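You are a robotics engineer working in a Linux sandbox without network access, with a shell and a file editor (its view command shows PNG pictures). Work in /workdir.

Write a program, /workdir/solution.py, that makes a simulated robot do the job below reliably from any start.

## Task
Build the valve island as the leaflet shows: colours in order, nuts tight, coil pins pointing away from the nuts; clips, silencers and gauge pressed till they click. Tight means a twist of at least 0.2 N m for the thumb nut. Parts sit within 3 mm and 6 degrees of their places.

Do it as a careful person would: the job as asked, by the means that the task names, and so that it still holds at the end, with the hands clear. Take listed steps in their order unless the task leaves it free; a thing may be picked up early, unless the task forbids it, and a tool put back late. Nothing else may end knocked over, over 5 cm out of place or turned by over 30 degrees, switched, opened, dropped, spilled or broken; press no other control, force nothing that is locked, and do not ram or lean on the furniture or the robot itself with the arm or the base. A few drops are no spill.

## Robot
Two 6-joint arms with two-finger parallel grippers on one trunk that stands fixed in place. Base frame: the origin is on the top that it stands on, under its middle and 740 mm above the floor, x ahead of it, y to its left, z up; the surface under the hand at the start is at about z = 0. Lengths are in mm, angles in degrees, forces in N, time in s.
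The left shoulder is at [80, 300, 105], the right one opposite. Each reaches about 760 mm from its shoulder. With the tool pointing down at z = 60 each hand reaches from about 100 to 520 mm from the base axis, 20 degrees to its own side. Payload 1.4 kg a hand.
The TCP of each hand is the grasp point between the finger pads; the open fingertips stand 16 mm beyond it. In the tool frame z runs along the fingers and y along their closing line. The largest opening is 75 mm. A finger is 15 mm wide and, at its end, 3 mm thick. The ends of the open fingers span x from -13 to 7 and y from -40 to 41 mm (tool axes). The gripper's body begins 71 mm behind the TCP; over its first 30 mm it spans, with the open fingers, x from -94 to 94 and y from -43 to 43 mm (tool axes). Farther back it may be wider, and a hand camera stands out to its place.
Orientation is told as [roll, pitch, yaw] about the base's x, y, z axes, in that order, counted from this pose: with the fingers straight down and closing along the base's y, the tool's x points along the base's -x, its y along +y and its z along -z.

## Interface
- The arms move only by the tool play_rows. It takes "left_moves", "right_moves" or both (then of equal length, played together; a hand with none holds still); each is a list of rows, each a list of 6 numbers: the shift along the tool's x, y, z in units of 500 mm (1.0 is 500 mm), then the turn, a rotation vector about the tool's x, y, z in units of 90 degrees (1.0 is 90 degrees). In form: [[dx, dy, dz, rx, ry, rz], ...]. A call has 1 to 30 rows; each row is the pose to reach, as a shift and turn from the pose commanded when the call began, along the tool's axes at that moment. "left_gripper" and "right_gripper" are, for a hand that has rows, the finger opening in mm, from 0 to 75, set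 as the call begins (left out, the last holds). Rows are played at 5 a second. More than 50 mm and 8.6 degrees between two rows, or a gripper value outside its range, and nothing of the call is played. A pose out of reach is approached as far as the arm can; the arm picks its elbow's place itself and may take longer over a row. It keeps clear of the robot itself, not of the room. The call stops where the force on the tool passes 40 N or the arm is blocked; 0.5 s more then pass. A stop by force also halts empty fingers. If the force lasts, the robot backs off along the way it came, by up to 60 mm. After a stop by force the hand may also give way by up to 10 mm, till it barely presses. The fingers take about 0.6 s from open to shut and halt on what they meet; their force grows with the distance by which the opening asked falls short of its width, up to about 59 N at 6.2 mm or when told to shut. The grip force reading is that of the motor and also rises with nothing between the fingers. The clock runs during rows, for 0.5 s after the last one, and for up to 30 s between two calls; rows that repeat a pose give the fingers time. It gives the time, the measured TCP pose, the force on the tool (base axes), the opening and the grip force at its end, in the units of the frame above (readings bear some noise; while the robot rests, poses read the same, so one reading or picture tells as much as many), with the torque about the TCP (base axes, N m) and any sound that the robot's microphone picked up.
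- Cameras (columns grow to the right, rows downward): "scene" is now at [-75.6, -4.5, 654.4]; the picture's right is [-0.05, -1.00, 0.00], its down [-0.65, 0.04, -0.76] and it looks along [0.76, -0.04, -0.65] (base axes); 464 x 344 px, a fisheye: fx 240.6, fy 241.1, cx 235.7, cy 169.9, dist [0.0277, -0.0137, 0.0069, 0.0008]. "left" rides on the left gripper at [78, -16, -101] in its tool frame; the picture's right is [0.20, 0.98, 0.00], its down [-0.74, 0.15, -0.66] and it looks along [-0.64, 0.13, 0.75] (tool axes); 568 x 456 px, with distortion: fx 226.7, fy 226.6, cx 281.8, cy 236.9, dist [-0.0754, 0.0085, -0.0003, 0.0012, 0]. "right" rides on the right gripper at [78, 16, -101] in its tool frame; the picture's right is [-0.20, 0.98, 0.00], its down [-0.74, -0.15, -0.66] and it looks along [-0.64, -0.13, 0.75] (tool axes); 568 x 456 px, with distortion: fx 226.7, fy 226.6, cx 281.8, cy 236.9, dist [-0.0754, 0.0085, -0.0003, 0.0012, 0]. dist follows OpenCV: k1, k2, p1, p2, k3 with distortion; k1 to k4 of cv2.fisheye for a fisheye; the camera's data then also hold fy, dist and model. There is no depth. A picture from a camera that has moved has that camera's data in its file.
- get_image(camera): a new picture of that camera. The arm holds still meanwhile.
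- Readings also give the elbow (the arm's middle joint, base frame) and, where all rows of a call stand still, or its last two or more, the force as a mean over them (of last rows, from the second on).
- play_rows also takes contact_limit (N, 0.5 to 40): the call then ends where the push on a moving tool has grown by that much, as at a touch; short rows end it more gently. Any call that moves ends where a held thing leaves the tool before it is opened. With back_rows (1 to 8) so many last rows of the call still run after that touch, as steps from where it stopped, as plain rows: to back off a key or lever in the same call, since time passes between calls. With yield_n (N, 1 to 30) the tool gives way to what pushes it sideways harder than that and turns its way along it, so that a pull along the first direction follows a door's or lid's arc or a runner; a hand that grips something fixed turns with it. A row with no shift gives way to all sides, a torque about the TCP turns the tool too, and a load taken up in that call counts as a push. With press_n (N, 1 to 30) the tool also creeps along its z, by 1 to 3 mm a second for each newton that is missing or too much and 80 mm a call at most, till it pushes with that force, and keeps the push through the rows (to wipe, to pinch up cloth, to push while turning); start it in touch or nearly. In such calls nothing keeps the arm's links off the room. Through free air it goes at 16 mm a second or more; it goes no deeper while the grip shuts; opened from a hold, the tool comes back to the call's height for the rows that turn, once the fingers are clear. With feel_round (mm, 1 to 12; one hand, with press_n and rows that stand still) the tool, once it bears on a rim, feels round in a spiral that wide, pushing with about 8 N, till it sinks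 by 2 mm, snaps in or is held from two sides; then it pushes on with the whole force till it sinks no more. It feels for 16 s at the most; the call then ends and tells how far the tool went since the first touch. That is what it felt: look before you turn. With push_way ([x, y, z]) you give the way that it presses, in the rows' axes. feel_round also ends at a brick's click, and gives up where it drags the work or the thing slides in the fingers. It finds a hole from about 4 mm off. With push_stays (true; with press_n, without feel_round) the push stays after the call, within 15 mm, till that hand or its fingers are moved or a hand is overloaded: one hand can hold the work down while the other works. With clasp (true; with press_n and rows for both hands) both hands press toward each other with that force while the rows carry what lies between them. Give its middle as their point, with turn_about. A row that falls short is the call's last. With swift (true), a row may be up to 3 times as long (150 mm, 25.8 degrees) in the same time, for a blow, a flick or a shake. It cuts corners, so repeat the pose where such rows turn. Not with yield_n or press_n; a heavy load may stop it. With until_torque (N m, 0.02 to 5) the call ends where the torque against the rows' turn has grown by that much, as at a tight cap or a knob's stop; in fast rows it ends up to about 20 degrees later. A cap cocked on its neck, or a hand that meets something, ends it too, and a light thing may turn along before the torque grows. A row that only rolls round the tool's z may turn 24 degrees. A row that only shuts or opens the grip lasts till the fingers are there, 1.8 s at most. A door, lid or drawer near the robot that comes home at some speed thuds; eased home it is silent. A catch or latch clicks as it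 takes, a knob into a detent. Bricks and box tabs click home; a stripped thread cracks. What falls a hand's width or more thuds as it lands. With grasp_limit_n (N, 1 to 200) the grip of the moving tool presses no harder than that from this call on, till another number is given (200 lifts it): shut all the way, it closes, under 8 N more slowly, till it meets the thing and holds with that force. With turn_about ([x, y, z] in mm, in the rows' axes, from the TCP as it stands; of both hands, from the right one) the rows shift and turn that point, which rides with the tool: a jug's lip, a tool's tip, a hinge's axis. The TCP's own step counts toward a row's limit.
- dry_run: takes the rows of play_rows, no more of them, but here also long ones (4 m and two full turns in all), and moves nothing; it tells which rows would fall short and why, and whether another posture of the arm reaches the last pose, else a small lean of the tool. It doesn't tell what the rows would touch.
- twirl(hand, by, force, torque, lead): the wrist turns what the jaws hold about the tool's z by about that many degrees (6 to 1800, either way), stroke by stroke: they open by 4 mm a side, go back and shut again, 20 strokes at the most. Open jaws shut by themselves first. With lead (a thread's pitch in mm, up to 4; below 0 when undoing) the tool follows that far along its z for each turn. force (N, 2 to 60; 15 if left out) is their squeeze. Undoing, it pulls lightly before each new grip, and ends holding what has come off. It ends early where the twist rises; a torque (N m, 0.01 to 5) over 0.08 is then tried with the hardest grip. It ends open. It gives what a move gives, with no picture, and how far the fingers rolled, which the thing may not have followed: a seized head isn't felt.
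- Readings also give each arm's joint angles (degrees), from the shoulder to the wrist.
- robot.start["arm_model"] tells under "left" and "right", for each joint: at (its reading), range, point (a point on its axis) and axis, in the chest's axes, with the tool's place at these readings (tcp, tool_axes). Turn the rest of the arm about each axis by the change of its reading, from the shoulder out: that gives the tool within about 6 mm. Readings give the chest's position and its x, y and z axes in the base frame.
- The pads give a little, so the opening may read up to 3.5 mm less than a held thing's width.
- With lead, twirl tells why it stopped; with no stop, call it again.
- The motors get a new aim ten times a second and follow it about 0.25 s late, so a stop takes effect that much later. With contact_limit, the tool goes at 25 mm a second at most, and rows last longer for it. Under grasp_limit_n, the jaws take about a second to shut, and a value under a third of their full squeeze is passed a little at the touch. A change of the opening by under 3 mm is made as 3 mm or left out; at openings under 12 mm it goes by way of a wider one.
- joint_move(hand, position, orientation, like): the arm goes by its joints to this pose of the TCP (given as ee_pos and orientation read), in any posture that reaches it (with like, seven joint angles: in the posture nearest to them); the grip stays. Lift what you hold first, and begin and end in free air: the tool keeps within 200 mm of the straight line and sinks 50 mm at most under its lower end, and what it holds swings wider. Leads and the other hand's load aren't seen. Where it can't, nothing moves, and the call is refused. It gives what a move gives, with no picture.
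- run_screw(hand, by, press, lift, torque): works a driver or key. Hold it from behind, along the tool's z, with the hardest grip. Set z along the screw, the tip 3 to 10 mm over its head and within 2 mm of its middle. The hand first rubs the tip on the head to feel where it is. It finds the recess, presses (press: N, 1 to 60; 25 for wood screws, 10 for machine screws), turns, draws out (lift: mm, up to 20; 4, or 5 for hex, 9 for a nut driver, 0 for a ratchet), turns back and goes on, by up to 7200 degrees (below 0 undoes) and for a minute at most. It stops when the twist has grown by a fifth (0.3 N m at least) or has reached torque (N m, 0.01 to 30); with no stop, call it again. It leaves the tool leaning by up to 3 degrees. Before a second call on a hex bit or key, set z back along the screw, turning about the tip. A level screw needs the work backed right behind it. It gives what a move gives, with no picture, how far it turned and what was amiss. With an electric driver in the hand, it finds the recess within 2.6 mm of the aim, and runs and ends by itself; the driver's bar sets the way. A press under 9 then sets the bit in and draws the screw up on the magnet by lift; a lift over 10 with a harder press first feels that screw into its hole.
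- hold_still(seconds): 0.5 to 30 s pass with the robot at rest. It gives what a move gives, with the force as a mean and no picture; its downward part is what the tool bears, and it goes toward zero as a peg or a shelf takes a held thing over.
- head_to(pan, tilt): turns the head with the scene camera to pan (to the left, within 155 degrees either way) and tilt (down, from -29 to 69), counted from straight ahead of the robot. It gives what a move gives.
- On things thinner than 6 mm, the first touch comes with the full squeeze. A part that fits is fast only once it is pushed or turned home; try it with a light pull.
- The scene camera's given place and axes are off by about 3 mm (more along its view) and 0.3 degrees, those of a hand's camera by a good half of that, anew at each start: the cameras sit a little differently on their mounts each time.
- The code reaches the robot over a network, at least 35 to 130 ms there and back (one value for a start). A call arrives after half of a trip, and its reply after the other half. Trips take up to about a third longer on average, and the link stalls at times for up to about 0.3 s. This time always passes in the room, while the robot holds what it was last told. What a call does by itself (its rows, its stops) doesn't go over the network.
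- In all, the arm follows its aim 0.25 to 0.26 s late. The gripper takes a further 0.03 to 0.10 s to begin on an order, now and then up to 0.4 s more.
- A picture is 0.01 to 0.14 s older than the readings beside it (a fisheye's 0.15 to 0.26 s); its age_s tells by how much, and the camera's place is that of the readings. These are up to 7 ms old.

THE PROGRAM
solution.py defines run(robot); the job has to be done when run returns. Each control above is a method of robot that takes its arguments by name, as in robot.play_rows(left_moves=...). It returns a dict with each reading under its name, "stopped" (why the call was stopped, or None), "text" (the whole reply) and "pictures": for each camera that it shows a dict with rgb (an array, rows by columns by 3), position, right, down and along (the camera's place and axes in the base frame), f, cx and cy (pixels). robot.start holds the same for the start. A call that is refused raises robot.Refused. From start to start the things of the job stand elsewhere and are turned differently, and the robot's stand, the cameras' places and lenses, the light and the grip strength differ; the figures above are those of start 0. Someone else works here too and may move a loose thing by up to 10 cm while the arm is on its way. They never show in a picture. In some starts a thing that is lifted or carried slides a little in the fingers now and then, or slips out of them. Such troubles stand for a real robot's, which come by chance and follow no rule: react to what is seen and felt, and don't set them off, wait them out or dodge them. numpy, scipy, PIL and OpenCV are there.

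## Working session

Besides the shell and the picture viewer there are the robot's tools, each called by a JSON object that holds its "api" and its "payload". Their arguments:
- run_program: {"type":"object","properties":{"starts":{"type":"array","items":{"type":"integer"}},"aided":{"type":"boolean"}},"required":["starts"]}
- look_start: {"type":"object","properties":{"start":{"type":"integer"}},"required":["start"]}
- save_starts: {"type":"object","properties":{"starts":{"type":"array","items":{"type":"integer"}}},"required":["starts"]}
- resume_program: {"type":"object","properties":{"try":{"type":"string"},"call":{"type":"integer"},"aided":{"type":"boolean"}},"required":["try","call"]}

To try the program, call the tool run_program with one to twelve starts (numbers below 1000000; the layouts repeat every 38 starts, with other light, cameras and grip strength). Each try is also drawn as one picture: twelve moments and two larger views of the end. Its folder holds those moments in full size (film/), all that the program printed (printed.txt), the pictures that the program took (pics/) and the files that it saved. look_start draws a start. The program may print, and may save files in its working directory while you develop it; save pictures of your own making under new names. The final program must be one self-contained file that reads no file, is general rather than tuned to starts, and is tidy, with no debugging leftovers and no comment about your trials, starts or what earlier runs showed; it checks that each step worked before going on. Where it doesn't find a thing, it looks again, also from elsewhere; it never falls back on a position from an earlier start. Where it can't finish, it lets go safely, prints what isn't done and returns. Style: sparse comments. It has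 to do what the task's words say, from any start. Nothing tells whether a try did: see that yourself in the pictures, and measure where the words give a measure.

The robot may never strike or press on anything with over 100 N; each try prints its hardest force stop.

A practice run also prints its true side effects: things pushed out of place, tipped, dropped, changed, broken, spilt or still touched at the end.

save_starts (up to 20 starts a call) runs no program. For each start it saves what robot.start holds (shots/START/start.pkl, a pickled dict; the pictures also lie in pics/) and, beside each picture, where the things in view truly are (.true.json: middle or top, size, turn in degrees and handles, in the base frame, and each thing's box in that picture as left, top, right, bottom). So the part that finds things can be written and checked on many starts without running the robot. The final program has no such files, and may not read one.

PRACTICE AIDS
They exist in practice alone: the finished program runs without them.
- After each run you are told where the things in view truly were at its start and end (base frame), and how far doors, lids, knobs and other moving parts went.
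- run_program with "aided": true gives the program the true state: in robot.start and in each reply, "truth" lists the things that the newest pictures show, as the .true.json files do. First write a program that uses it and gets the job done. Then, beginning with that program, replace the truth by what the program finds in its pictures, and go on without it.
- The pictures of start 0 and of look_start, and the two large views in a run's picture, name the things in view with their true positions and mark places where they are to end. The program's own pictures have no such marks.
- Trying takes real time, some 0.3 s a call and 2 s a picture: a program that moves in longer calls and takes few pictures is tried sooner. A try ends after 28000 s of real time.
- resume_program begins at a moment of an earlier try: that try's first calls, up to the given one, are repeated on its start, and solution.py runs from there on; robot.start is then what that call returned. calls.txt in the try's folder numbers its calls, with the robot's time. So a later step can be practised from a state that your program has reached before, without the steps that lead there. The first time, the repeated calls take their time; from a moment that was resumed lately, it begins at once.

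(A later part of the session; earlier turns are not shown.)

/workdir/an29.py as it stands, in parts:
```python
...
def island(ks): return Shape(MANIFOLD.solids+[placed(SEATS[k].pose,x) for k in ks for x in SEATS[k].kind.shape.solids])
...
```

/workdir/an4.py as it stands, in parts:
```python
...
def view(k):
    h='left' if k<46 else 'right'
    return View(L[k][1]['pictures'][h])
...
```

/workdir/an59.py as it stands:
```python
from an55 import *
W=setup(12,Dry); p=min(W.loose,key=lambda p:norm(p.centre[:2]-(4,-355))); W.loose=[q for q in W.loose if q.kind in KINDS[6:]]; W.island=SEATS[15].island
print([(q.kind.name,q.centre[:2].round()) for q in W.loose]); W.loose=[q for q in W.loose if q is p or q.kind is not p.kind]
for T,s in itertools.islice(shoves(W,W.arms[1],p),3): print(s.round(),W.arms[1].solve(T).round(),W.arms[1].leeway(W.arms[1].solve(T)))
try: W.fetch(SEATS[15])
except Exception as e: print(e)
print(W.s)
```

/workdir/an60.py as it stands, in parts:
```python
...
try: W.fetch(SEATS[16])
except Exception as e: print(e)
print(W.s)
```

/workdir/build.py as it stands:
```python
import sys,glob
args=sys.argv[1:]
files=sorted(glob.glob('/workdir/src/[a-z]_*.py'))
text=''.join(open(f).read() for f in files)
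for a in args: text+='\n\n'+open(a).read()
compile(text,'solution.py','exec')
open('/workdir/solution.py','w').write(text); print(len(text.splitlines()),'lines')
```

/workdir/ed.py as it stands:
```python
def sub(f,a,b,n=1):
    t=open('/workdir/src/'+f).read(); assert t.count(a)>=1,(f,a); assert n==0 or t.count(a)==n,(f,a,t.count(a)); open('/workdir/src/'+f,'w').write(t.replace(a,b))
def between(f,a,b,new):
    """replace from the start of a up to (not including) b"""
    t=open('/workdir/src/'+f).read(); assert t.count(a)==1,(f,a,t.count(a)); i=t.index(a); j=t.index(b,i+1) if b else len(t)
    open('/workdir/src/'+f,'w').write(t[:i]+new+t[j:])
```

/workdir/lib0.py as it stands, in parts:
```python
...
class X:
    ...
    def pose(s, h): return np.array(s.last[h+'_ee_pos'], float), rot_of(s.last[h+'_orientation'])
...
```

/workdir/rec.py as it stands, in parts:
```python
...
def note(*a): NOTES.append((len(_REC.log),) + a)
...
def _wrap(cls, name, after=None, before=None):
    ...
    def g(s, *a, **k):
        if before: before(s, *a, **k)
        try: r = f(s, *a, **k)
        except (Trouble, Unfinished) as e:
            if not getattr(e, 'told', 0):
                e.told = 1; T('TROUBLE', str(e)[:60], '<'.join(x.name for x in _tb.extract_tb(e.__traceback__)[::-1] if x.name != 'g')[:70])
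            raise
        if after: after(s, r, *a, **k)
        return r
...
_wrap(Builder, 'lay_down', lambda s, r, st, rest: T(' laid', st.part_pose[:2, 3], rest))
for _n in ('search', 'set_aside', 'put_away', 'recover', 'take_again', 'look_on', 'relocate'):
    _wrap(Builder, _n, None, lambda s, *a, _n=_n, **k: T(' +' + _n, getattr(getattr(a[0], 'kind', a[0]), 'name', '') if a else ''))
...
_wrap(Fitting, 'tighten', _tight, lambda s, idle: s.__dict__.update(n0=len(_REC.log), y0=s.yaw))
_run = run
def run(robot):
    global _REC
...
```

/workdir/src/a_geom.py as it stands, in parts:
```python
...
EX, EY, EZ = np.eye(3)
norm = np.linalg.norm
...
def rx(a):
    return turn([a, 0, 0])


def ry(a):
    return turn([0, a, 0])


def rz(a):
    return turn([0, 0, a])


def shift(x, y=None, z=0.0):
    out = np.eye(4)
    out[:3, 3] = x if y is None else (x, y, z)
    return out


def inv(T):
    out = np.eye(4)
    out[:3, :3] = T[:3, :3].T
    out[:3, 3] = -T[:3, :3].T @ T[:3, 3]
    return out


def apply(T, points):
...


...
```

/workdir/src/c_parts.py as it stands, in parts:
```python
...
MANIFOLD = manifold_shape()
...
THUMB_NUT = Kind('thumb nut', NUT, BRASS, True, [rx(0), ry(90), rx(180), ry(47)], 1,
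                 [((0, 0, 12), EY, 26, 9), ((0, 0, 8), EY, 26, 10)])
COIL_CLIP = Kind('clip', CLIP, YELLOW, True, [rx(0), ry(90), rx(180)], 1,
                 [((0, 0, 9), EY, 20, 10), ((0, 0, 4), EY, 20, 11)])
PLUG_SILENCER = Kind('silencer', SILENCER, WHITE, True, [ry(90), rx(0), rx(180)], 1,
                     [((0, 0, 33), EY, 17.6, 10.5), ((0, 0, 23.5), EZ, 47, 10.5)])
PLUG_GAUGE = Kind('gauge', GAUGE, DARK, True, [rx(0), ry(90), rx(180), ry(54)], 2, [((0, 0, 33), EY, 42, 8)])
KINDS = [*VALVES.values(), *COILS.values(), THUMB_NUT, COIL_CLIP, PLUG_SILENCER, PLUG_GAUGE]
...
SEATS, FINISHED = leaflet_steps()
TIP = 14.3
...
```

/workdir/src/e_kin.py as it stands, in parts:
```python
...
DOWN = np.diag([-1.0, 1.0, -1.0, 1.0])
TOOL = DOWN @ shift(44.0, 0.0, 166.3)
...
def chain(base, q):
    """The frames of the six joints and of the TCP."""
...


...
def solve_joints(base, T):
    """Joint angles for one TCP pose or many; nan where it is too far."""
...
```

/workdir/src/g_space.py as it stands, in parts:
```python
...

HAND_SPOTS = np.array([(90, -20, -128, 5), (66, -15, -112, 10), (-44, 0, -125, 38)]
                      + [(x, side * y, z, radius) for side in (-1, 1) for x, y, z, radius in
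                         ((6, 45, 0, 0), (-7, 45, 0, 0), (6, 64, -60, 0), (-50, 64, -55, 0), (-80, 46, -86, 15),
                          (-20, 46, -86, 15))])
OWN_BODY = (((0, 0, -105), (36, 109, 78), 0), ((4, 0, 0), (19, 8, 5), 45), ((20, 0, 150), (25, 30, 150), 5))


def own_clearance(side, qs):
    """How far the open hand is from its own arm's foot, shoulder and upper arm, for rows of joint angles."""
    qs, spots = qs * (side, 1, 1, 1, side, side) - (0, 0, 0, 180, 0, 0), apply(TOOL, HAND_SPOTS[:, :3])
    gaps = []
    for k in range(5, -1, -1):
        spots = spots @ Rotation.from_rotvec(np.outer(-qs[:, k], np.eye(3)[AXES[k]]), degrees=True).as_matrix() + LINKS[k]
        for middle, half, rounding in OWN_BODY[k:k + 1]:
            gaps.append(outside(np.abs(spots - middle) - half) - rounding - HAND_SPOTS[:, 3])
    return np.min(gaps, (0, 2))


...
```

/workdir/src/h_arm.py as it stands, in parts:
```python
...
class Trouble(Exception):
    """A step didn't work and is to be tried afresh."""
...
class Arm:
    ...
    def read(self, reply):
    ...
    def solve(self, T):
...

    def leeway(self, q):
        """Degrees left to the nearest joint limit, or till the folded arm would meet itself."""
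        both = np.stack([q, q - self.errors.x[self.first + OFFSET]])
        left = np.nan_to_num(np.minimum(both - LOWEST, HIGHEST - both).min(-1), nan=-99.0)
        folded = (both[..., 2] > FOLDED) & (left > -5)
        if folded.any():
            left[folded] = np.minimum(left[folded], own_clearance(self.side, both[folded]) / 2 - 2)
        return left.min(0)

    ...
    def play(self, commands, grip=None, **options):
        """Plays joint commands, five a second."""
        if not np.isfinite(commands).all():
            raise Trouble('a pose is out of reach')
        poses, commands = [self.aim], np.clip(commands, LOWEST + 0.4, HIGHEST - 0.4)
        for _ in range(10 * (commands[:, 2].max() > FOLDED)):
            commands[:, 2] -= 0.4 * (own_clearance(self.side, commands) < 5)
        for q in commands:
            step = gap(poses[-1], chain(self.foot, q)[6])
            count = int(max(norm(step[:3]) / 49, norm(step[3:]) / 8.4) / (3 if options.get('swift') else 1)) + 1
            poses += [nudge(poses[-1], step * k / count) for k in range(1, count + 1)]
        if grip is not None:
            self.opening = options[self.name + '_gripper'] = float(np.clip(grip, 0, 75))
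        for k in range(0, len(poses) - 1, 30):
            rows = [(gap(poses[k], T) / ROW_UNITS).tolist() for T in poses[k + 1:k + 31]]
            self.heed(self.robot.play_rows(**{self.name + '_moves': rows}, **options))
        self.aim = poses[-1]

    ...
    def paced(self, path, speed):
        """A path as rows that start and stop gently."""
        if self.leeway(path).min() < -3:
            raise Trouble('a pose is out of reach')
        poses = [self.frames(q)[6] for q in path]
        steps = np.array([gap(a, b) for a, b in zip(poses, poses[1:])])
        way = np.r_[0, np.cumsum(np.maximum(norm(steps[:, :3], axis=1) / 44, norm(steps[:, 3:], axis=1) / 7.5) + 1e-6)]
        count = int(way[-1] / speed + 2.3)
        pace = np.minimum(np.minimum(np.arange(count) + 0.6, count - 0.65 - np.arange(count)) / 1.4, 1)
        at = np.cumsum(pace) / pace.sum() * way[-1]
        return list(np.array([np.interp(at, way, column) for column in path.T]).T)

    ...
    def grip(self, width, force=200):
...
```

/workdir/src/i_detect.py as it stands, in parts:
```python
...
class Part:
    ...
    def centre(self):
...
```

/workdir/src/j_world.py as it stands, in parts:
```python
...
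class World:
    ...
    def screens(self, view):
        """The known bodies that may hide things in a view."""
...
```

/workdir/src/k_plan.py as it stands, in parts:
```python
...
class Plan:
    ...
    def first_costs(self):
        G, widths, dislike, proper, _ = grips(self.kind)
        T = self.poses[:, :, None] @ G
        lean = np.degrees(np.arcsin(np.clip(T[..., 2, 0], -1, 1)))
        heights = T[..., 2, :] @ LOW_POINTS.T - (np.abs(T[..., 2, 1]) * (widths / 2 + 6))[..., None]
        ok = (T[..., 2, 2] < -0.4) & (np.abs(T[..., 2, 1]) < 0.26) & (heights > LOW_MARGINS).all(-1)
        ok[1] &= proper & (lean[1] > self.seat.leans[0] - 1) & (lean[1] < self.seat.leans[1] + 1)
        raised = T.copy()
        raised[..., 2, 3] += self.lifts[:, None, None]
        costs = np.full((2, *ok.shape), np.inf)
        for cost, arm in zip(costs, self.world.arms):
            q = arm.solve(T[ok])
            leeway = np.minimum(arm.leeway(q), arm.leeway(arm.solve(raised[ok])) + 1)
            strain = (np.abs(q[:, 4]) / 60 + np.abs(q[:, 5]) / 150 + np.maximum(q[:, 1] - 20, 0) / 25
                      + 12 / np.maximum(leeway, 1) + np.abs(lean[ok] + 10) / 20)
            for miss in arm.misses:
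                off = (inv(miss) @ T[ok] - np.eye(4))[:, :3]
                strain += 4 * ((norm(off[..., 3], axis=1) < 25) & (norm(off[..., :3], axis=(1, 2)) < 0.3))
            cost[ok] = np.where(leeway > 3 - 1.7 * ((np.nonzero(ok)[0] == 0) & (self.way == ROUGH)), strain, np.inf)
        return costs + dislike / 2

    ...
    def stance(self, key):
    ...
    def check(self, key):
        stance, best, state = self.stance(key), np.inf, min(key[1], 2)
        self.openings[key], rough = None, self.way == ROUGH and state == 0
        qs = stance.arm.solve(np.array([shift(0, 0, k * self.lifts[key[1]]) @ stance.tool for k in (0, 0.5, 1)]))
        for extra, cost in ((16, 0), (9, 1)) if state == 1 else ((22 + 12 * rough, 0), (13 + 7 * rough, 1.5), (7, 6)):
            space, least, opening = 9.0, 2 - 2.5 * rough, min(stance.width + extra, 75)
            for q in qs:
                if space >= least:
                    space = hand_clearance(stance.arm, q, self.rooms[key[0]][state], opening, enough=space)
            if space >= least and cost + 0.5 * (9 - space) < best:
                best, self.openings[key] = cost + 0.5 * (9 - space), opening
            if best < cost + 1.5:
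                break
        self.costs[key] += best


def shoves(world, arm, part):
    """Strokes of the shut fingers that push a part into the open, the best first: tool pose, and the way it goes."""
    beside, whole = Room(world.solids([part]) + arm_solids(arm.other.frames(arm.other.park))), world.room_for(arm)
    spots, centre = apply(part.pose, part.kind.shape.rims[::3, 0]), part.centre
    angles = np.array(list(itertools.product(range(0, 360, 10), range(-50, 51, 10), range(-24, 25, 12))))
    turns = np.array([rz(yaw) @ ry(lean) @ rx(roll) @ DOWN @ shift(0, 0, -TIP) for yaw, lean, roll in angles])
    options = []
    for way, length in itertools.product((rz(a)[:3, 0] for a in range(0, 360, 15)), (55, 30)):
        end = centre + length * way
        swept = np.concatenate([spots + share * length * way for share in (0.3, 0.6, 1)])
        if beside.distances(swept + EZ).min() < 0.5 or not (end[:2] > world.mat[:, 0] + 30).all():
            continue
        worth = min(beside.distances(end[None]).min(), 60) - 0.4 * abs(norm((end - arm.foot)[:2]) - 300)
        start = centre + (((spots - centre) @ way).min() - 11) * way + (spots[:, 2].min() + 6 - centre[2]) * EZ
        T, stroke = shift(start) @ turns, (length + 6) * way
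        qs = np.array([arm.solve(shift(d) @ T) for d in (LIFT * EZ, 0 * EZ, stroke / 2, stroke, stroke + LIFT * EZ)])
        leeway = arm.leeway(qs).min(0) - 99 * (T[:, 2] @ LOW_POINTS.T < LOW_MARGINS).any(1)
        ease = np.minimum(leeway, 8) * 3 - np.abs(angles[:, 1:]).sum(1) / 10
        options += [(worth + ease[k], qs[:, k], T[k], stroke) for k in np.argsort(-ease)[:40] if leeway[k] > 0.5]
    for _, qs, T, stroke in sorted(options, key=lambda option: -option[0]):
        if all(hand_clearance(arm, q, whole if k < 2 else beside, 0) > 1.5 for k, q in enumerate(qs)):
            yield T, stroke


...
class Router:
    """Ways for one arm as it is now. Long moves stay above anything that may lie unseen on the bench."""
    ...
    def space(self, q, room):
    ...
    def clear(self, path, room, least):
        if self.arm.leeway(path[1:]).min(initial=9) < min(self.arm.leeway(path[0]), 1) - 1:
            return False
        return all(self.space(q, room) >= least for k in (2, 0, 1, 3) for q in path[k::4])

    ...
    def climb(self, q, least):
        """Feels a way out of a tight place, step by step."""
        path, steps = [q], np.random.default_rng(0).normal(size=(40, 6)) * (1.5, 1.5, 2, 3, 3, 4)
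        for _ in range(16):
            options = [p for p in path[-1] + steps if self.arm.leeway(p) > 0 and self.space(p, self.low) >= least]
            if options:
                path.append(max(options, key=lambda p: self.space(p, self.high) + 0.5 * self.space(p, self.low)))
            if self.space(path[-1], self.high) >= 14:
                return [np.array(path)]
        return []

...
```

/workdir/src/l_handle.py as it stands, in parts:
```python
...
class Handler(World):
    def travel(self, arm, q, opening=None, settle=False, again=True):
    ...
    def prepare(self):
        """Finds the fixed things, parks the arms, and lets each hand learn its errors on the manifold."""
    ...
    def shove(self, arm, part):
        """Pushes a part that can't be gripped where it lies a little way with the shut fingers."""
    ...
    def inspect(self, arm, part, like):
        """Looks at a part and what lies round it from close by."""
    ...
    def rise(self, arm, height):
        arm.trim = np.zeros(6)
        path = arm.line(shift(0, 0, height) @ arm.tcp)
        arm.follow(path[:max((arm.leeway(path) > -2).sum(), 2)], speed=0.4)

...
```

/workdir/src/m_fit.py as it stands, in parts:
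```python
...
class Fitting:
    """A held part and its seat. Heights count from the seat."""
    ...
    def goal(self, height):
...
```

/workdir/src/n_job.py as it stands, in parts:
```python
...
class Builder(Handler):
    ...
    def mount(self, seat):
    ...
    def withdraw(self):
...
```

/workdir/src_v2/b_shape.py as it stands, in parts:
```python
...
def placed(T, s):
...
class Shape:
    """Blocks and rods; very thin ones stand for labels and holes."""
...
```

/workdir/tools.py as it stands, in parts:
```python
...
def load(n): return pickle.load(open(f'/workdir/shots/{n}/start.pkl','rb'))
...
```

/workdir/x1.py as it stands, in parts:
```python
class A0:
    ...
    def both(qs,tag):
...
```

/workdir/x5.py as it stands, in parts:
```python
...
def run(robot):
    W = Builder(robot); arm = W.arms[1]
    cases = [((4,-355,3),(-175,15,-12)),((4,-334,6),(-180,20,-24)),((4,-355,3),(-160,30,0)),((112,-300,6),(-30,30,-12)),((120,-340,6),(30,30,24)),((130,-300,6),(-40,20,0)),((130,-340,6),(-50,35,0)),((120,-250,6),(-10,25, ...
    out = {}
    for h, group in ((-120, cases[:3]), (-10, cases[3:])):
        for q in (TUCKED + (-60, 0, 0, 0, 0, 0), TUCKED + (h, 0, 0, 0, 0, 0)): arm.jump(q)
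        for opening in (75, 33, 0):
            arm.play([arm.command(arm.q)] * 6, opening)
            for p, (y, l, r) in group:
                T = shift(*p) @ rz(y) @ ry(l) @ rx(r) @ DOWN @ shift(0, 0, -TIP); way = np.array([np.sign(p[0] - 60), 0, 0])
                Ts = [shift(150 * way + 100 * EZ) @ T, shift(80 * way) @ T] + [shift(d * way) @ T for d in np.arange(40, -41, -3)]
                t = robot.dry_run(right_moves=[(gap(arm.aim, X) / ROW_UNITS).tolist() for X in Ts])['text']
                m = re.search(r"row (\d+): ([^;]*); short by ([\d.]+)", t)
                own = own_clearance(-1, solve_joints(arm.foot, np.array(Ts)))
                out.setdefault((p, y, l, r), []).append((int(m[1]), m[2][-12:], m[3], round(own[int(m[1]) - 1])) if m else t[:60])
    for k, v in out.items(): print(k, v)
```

{"api": "run_program", "payload": {"starts": [12], "aided": true}}

```text
start 12: the program ran to its end; ended at 20 s after 34 calls; force stops 0; side effects: none; picture: runs/014_start12/film.png
truly, at the start (base frame, mm): blue pilot valve middle [171.0, -217.0, 35.0], turned 133.0 degrees; black valve coil middle [191.0, -442.0, 15.0], turned -168.0 degrees; silver pilot valve middle [286.0, 303.0, 35.0], turned -164.0 degrees; green valve coil middle [118.0, -531.0, 15.0], turned 101.0 degrees; red pilot valve middle [48.0, -112.0, 35.0], turned 85.0 degrees; green valve coil middle [428.0, -309.0, 15.0], turned -42.0 degrees; silver pilot valve middle [411.0, 97.0, 35.0], turned 11.0 degrees; black valve coil middle [165.0, -660.0, 15.0], turned 159.0 degrees; thumb nut middle [224.0, 222.0, 9.0], turned 39.0 degrees; coil clip middle [133.0, -387.0, 7.0], turned 152.0 degrees; thumb nut middle [236.0, 54.0, 9.0], turned -19.0 degrees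; coil clip middle [467.0, -600.0, 7.0], turned -98.0 degrees; thumb nut middle [336.0, 124.0, 9.0], turned -78.0 degrees; coil clip middle [207.0, -348.0, 7.0], turned -63.0 degrees; thumb nut middle [324.0, 26.0, 9.0], turned -157.0 degrees; coil clip middle [4.0, -355.0, 7.0], turned -169.0 degrees
truly, at the end (base frame, mm): blue pilot valve middle [171.0, -217.0, 35.0], turned 133.0 degrees; black valve coil middle [191.0, -442.0, 15.0], turned -168.0 degrees; silver pilot valve middle [286.0, 303.0, 35.0], turned -164.0 degrees; green valve coil middle [118.0, -531.0, 15.0], turned 101.0 degrees; red pilot valve middle [48.0, -112.0, 35.0], turned 85.0 degrees; green valve coil middle [428.0, -309.0, 15.0], turned -42.0 degrees; silver pilot valve middle [411.0, 97.0, 35.0], turned 11.0 degrees; thumb nut middle [224.0, 222.0, 9.0], turned 39.0 degrees; thumb nut middle [236.0, 54.0, 9.0], turned -19.0 degrees; coil clip middle [467.0, -600.0, 7.0], turned -98.0 degrees; thumb nut middle [336.0, 124.0, 9.0], turned -78.0 degrees; coil clip middle [207.0, -348.0, 7.0], turned -63.0 degrees; thumb nut middle [324.0, 26.0, 9.0], turned -157.0 degrees; coil clip middle [4.0, -355.0, 7.0], turned -169.0 degrees; plug-in silencer middle [378.0, -600.0, 9.0], turned 178.0 degrees; plug-in silencer middle [308.0, -460.0, 9.0], turned -156.0 degrees
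((4, -355, 3), -175, 15, -12) [(1, 'he shoulder)', '77.0', 63), (1, 'he shoulder)', '77.0', 63), (1, 'he shoulder)', '77.0', 63)]
((4, -334, 6), -180, 20, -24) [(1, 'he shoulder)', '125.0', 61), (1, 'he shoulder)', '124.0', 61), (1, 'he shoulder)', '124.0', 61)]
((4, -355, 3), -160, 30, 0) [(1, 'he shoulder)', '132.0', 44), (1, 'he shoulder)', '132.0', 44), (1, 'he shoulder)', '132.0', 44)]
((112, -300, 6), -30, 30, -12) [(1, 'he shoulder)', '99.0', 68), (1, 'he shoulder)', '99.0', 68), (1, 'he shoulder)', '99.0', 68)]
((120, -340, 6), 30, 30, 24) [(1, 'he shoulder)', '107.0', 49), (1, 'he shoulder)', '108.0', 49), (1, 'he shoulder)', '108.0', 49)]
((130, -300, 6), -40, 20, 0) [(19, "robot's body", '5.0', -3), (19, "robot's body", '5.0', -3), (19, "robot's body", '5.0', -3)]
((130, -340, 6), -50, 35, 0) [(1, 'he shoulder)', '87.0', 73), (1, 'he shoulder)', '91.0', 73), (1, 'he shoulder)', '91.0', 73)]
((120, -250, 6), -10, 25, 0) [(1, 'he shoulder)', '82.0', 63), (1, 'he shoulder)', '82.0', 63), (1, 'he shoulder)', '82.0', 63)]
```

```bash
cd /workdir; python - <<'E'
t=open('x5.py').read()
t=t.replace("Ts = [shift(150 * way + 100 * EZ) @ T, shift(80 * way) @ T] + [shift(d * way) @ T for d in np.arange(40, -41, -3)]","Ts = [chain(arm.foot, q)[6] for q in np.linspace(arm.reading, solve_joints(arm.foot, shift(30 * way) @ T), 10)[1:]] + [shift(d * way) @ T for d in np.arange(24, -37, -3)]")
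t=t.replace("m[2][-12:]","m[2][-22:]")
open('x5.py','w').write(t)
E
python build.py x5.py
```

```text
2365 lines
```

{"api": "run_program", "payload": {"starts": [12], "aided": true}}

```text
start 12: the program ran to its end; ended at 20 s after 34 calls; force stops 0; side effects: none; picture: runs/015_start12/film.png
truly, at the start (base frame, mm): blue pilot valve middle [171.0, -217.0, 35.0], turned 133.0 degrees; black valve coil middle [191.0, -442.0, 15.0], turned -168.0 degrees; silver pilot valve middle [286.0, 303.0, 35.0], turned -164.0 degrees; green valve coil middle [118.0, -531.0, 15.0], turned 101.0 degrees; red pilot valve middle [48.0, -112.0, 35.0], turned 85.0 degrees; green valve coil middle [428.0, -309.0, 15.0], turned -42.0 degrees; silver pilot valve middle [411.0, 97.0, 35.0], turned 11.0 degrees; black valve coil middle [165.0, -660.0, 15.0], turned 159.0 degrees; thumb nut middle [224.0, 222.0, 9.0], turned 39.0 degrees; coil clip middle [133.0, -387.0, 7.0], turned 152.0 degrees; thumb nut middle [236.0, 54.0, 9.0], turned -19.0 degrees; coil clip middle [467.0, -600.0, 7.0], turned -98.0 degrees; thumb nut middle [336.0, 124.0, 9.0], turned -78.0 degrees; coil clip middle [207.0, -348.0, 7.0], turned -63.0 degrees; thumb nut middle [324.0, 26.0, 9.0], turned -157.0 degrees; coil clip middle [4.0, -355.0, 7.0], turned -169.0 degrees
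truly, at the end (base frame, mm): blue pilot valve middle [171.0, -217.0, 35.0], turned 133.0 degrees; black valve coil middle [191.0, -442.0, 15.0], turned -168.0 degrees; silver pilot valve middle [286.0, 303.0, 35.0], turned -164.0 degrees; green valve coil middle [118.0, -531.0, 15.0], turned 101.0 degrees; red pilot valve middle [48.0, -112.0, 35.0], turned 85.0 degrees; green valve coil middle [428.0, -309.0, 15.0], turned -42.0 degrees; silver pilot valve middle [411.0, 97.0, 35.0], turned 11.0 degrees; thumb nut middle [224.0, 222.0, 9.0], turned 39.0 degrees; thumb nut middle [236.0, 54.0, 9.0], turned -19.0 degrees; coil clip middle [467.0, -600.0, 7.0], turned -98.0 degrees; thumb nut middle [336.0, 124.0, 9.0], turned -78.0 degrees; coil clip middle [207.0, -348.0, 7.0], turned -63.0 degrees; thumb nut middle [324.0, 26.0, 9.0], turned -157.0 degrees; coil clip middle [4.0, -355.0, 7.0], turned -169.0 degrees; plug-in silencer middle [378.0, -600.0, 9.0], turned 178.0 degrees; plug-in silencer middle [308.0, -460.0, 9.0], turned -156.0 degrees
((4, -355, 3), -175, 15, -12) [(9, '(1 is at the shoulder)', '13.0', 21), (9, '(1 is at the shoulder)', '13.0', 21), (9, '(1 is at the shoulder)', '13.0', 21)]
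((4, -334, 6), -180, 20, -24) [(9, '(1 is at the shoulder)', '18.0', 27), (9, '(1 is at the shoulder)', '18.0', 27), (9, '(1 is at the shoulder)', '18.0', 27)]
((4, -355, 3), -160, 30, 0) [(8, '(1 is at the shoulder)', '23.0', 22), (8, '(1 is at the shoulder)', '23.0', 22), (8, '(1 is at the shoulder)', '23.0', 22)]
((112, -300, 6), -30, 30, -12) [(22, " meet the robot's body", '4.0', -11), (22, " meet the robot's body", '3.0', -11), (23, " meet the robot's body", '4.0', -14)]
((120, -340, 6), 30, 30, 24) [(22, " meet the robot's body", '6.0', 2), (27, " meet the robot's body", '4.0', -13), 'every row is in reach']
((130, -300, 6), -40, 20, 0) [(21, " meet the robot's body", '5.0', -4), (21, " meet the robot's body", '5.0', -4), (21, " meet the robot's body", '5.0', -4)]
((130, -340, 6), -50, 35, 0) [(20, " meet the robot's body", '6.0', -4), (22, " meet the robot's body", '5.0', -10), (22, " meet the robot's body", '5.0', -10)]
((120, -250, 6), -10, 25, 0) [(25, " meet the robot's body", '6.0', -4), (25, " meet the robot's body", '3.0', -4), (27, " meet the robot's body", '4.0', -10)]
```

```bash
cd /workdir; PYTHONPATH=. python - <<'E'
from ed import *
between('g_space.py',"HAND_SPOTS = np.array","    gaps = []",'''OWN_BODY = (((0, 0, -105), (36, 109, 78), 0), ((4, 0, 0), (19, 8, 5), 45), ((20, 0, 150), (25, 30, 150), 5))


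def own_clearance(side, qs, opening):
    """How far the hand is from its own arm's foot, shoulder and upper arm, for rows of joint angles."""
    halves = [(x, y + opening / 2, z, 0) for x, y, z in ((6, 7.5, 0), (-7, 7.5, 0), (6, 26.5, -60), (-50, 26.5, -55))]
    halves = np.array(halves + [(-80, 46, -86, 15), (-20, 46, -86, 15)])
    balls = np.r_[halves, halves * (1, -1, 1, 1), [(90, -20, -128, 5), (66, -15, -112, 10), (-44, 0, -125, 38)]]
    qs, spots = qs * (side, 1, 1, 1, side, side) - (0, 0, 0, 180, 0, 0), apply(TOOL, balls[:, :3])
''')
sub('g_space.py',"- rounding - HAND_SPOTS[:, 3])","- rounding - balls[:, 3])")
sub('h_arm.py',"def leeway(self, q):","def leeway(self, q, opening=75):")
sub('h_arm.py',"own_clearance(self.side, both[folded]) / 2 - 2)","own_clearance(self.side, both[folded], opening) / 2 - 2)")
sub('h_arm.py',"(own_clearance(self.side, commands) < 5)","(own_clearance(self.side, commands, self.width if grip is None else max(grip, 20)) < 5)")
sub('h_arm.py',"if self.leeway(path).min() < -3:","if self.leeway(path, 0).min() < -3:")
sub('k_plan.py',"            leeway = np.minimum(arm.leeway(q), arm.leeway(arm.solve(raised[ok])) + 1)\n",
 "            leeway = np.minimum(arm.leeway(q, widths[0] + 13), arm.leeway(arm.solve(raised[ok]), widths[0] + 13) + 1)\n")
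sub('k_plan.py',"            for q in qs:\n                if space >= least:","            space -= 99 * (stance.arm.leeway(qs, opening).min() < (0.2 if rough else 2))\n            for q in qs:\n                if space >= least:")
sub('k_plan.py',"leeway = arm.leeway(qs).min(0) - 99","leeway = arm.leeway(qs, 0).min(0) - 99")
sub('k_plan.py',"        if self.arm.leeway(path[1:]).min(initial=9) < min(self.arm.leeway(path[0]), 1) - 1:\n","        leeway = self.arm.leeway(path, self.opening)\n        if leeway.min() < min(leeway[0], 1) - 1:\n")
sub('k_plan.py',"if self.arm.leeway(p) > 0 and self.space","if self.arm.leeway(p, self.opening) > 0 and self.space")
sub('l_handle.py',"(arm.leeway(path) > -2)","(arm.leeway(path, arm.width) > -2)")
sub('k_plan.py',"range(-50, 51, 10), range(-24, 25, 12)","range(-50, 51, 10), range(-36, 37, 12)")
E
cat > an58.py <<'E'
from dev import *
foot=np.array([60,-300,105.])
for p,(y,l,r),rows in [((112,-300,6),(-30,30,-12),(22,22,23)),((120,-340,6),(30,30,24),(22,27,30)),((130,-300,6),(-40,20,0),(21,21,21)),((130,-340,6),(-50,35,0),(20,22,22)),((120,-250,6),(-10,25,0),(25,25,27))]:
    T=shift(*p)@rz(y)@ry(l)@rx(r)@DOWN@shift(0,0,-TIP)
    print([own_clearance(-1,solve_joints(foot,shift(24-3*(k-10),0)@T)[None],o).round() for k,o in zip(rows,(75,33,0))])
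E
python an58.py; python an59.py;  python an55.py 39 46 129 166 178 247 1018 1051 1056 1119 1127 1176 2>&1 | cut -c1-220
```

```text
[array([-11.]), array([-3.]), array([-1.])]
[array([2.]), array([-6.]), array([-10.])]
[array([-4.]), array([0.]), array([0.])]
[array([-4.]), array([-8.]), array([-8.])]
[array([-4.]), array([-4.]), array([-4.])]
[('clip', array([ 133., -387.])), ('clip', array([ 467., -600.])), ('clip', array([ 207., -348.])), ('clip', array([   4., -355.])), ('gauge', array([ 476., -447.]))]
[ -0. -61.   0.] [-139.    1.  141.   66.  -11.  -30.] 0.2670672268269314
[ -0. -61.   0.] [-145.    2.  141.   67.   -9.  -33.] 2.948529474746323
[ -0. -61.   0.] [-146.   -7.  144.   67.  -11.  -44.] -5.584649831727216
r19ROUGH[4.-355.]+r-10
ok  39 n 37 M [ 348. -143.] 15 clip r0 [   5. -342.] yaw 33 d [292.   7. 431. 509.] r 70 |r15ROUGH[5.-342.]+r-10 4s
ok  46 n 19 M [ 354. -232.] 18 gauge r1 [ 130. -329.] yaw -20 d [143.  10. 317. 377.] r 76 |r40ROUGH[130.-329.]+r-10 3s
ok  129 n 21 M [ 351. -136.] 11 black coil r0 [ 127. -320.] yaw -132 d [158.  10. 301. 385.] r 70 |SHOVE!30,52(5s)r30W44+r-10 9s
ok  166 n 35 M [345. -33.] 17 silencer r0 [130. 326.] yaw 130 d [247.  10. 609. 403.] r 75 |SHOVE!30,-52(5s)l20W47+r30 9s
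ok  178 n 21 M [ 351. -136.] 17 silencer r0 [ 143. -327.] yaw 163 d [148.  20. 285. 371.] r 87 |r35ROUGH[143.-327.]+r35 5s
ok  247 n 11 M [ 348. -244.] 17 silencer r0 [ 130. -365.] yaw 31 d [148.   9. 305. 377.] r 95 |r20ROUGH[130.-365.]+r35 2s
ok  1018 n 33 M [ 350. -140.] 16 silencer r0 [ 133. -337.] yaw 41 d [155.  15. 294. 373.] r 82 |r35ROUGH[133.-337.]W47+r25 3s
ok  1051 n 3 M [348. -38.] 17 silencer r0 [ 126. -343.] yaw -102 d [215.  14. 310. 402.] r 79 |SHOVE!30,-52(5s)r35 7s
ok  1056 n 25 M [352. -92.] 18 gauge r1 [ 134. -338.] yaw 31 d [177.  15. 287. 376.] r 83 |SHOVE!30,52(6s)r40ROUGH[160.-293.]+r-10 10s
ok  1119 n 32 M [ 351. -240.] 17 silencer r0 [ 130. -303.] yaw 137 d [146.   7. 325. 366.] r 70 |SHOVE!30,52(4s)r30+r35 8s
ok  1127 n 4 M [352. 160.] 18 gauge r1 [ 155. -286.] yaw -150 d [313.  28. 288. 425.] r 96 |SHOVE!43,-43(7s)r40+r25 10s
ok  1176 n 17 M [347.  59.] 17 silencer r0 [ 130. -339.] yaw 134 d [290.   9. 300. 430.] r 80 |SHOVE!43,43(4s)r15+r35 7s
```

```bash
cd /workdir; python - <<'E'
t=open('rec.py').read()
t=t.replace("except (Trouble, Unfinished) as e:\n            if not getattr(e, 'told', 0):\n","except Exception as e:\n            if not getattr(e, 'told', 0):\n                if not isinstance(e, (Trouble, Unfinished)): T('ODD', _tb.format_exc())\n")
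t=t.replace("'look_on', 'relocate'):","'look_on', 'relocate', 'shove'):")
t=t.replace("_run = run\n","""_wrap(Finder, 'fallen', lambda s, r, kind, near: (note('fallen', KINDS.index(kind), near, s.view.pose, s.screens[0][1]), T('  fallen', kind.name, *((None,) if r is None else ('r%d' % r.rest, r.quality, r.centre, 'up', r.pose[2, :3])))))
_run = run
""")
open('rec.py','w').write(t)
E
cat > x6.py <<'E'
PATIENCE = 1150
_enter = Fitting.enter
def _dropping(s):
    arm, W = s.arm, s.world
    if s.seat in W.to_drop:
        W.to_drop.remove(s.seat)
        for _ in range(20):
            T = shift(W.rng.uniform(-45, 15), W.rng.uniform(-45, 45), W.rng.uniform(0, 25)) @ s.goal(s.seat.travel + 20)
            try:
                if arm.leeway(arm.solve(T)) > 3 and Router(W, arm, 75).space(arm.solve(T), Router(W, arm, 75).low) > 8:
                    W.travel(arm, arm.solve(T)); break
            except Trouble: pass
        arm.grip(min(arm.width + 14, 75)); W.rise(arm, 30); arm.grip(0)
        raise Trouble('let fall at %s' % apply(inv(W.manifold) @ T @ arm.in_hand, (0, 0, 0)).round())
    _enter(s)
Fitting.enter = _dropping
def _loosely(s, left): s.arm.part = None
Fitting.screw = _loosely
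_sits = Builder.sits
Builder.sits = lambda s, seat, pose: pose is not None if seat.kind is THUMB_NUT else _sits(s, seat, pose)
def run(robot):
    seed = int(abs(robot.start['right_ee_pos'][0]) * 10); W = Builder(robot); W.rng = np.random.default_rng(seed); mode = seed % 3
    order, drops = [([0, 1, 2, 3, 4, 5, 6, 7, 8, 9, 12, 16, 18], range(13)), ([0, 1, 2, 3, 8, 9, 10, 12, 13, 14, 11, 16, 17, 18, 4], range(4, 15)), ([16, 18, 17, 0, 1, 2, 3, 5, 6, 9, 13, 10, 14], (0, 1, 2, 5, 7, 8, 9, 10, 11, 12))][mode]
    SEATS[:] = [SEATS[i] for i in order]; island = MANIFOLD; W.to_drop = [SEATS[i] for i in drops]
    for seat in SEATS:
        seat.island = island; island = Shape(island.solids + [placed(seat.pose, solid) for solid in seat.kind.shape.solids])
    note('order', order); T('mode', mode); W.prepare()
    for kind in ((PLUG_SILENCER, COIL_CLIP), (PLUG_GAUGE,), ())[mode]:
        for part in sorted([p for p in W.loose if p.kind is kind], key=lambda p: -p.quality)[:1]:
            try:
                arm, c = min(W.arms, key=lambda a: norm(part.centre - a.foot)), part.centre; W.inspect(arm, part, None)
                part = min(W.loose, key=lambda p: norm(p.centre - c)); W.shove(arm, part); T('expected', part.centre); W.inspect(arm, part, None); T('now', [p.centre.round() for p in W.loose if p.kind is kind])
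            except Trouble: pass
    for seat in SEATS:
        W.island = seat.island
        try: W.mount(seat)
        except Unfinished as e: print('stopped at', seat.name, e); break
    W.withdraw()
E
python build.py x6.py rec.py; python - <<'E'
from tools import *
for n in range(38):
    print(n,int(abs(load(n)['right_ee_pos'][0])*10)%3,end=' | ')
E
```

```text
2480 lines
0 0 | 1 2 | 2 0 | 3 1 | 4 0 | 5 2 | 6 2 | 7 1 | 8 0 | 9 0 | 10 0 | 11 1 | 12 2 | 13 0 | 14 2 | 15 2 | 16 2 | 17 0 | 18 0 | 19 2 | 20 2 | 21 2 | 22 0 | 23 2 | 24 1 | 25 0 | 26 1 | 27 2 | 28 0 | 29 1 | 30 2 | 31 0 | 32 0 | 33 0 | 34 2 | 35 1 | 36 0 | 37 1 | 
```

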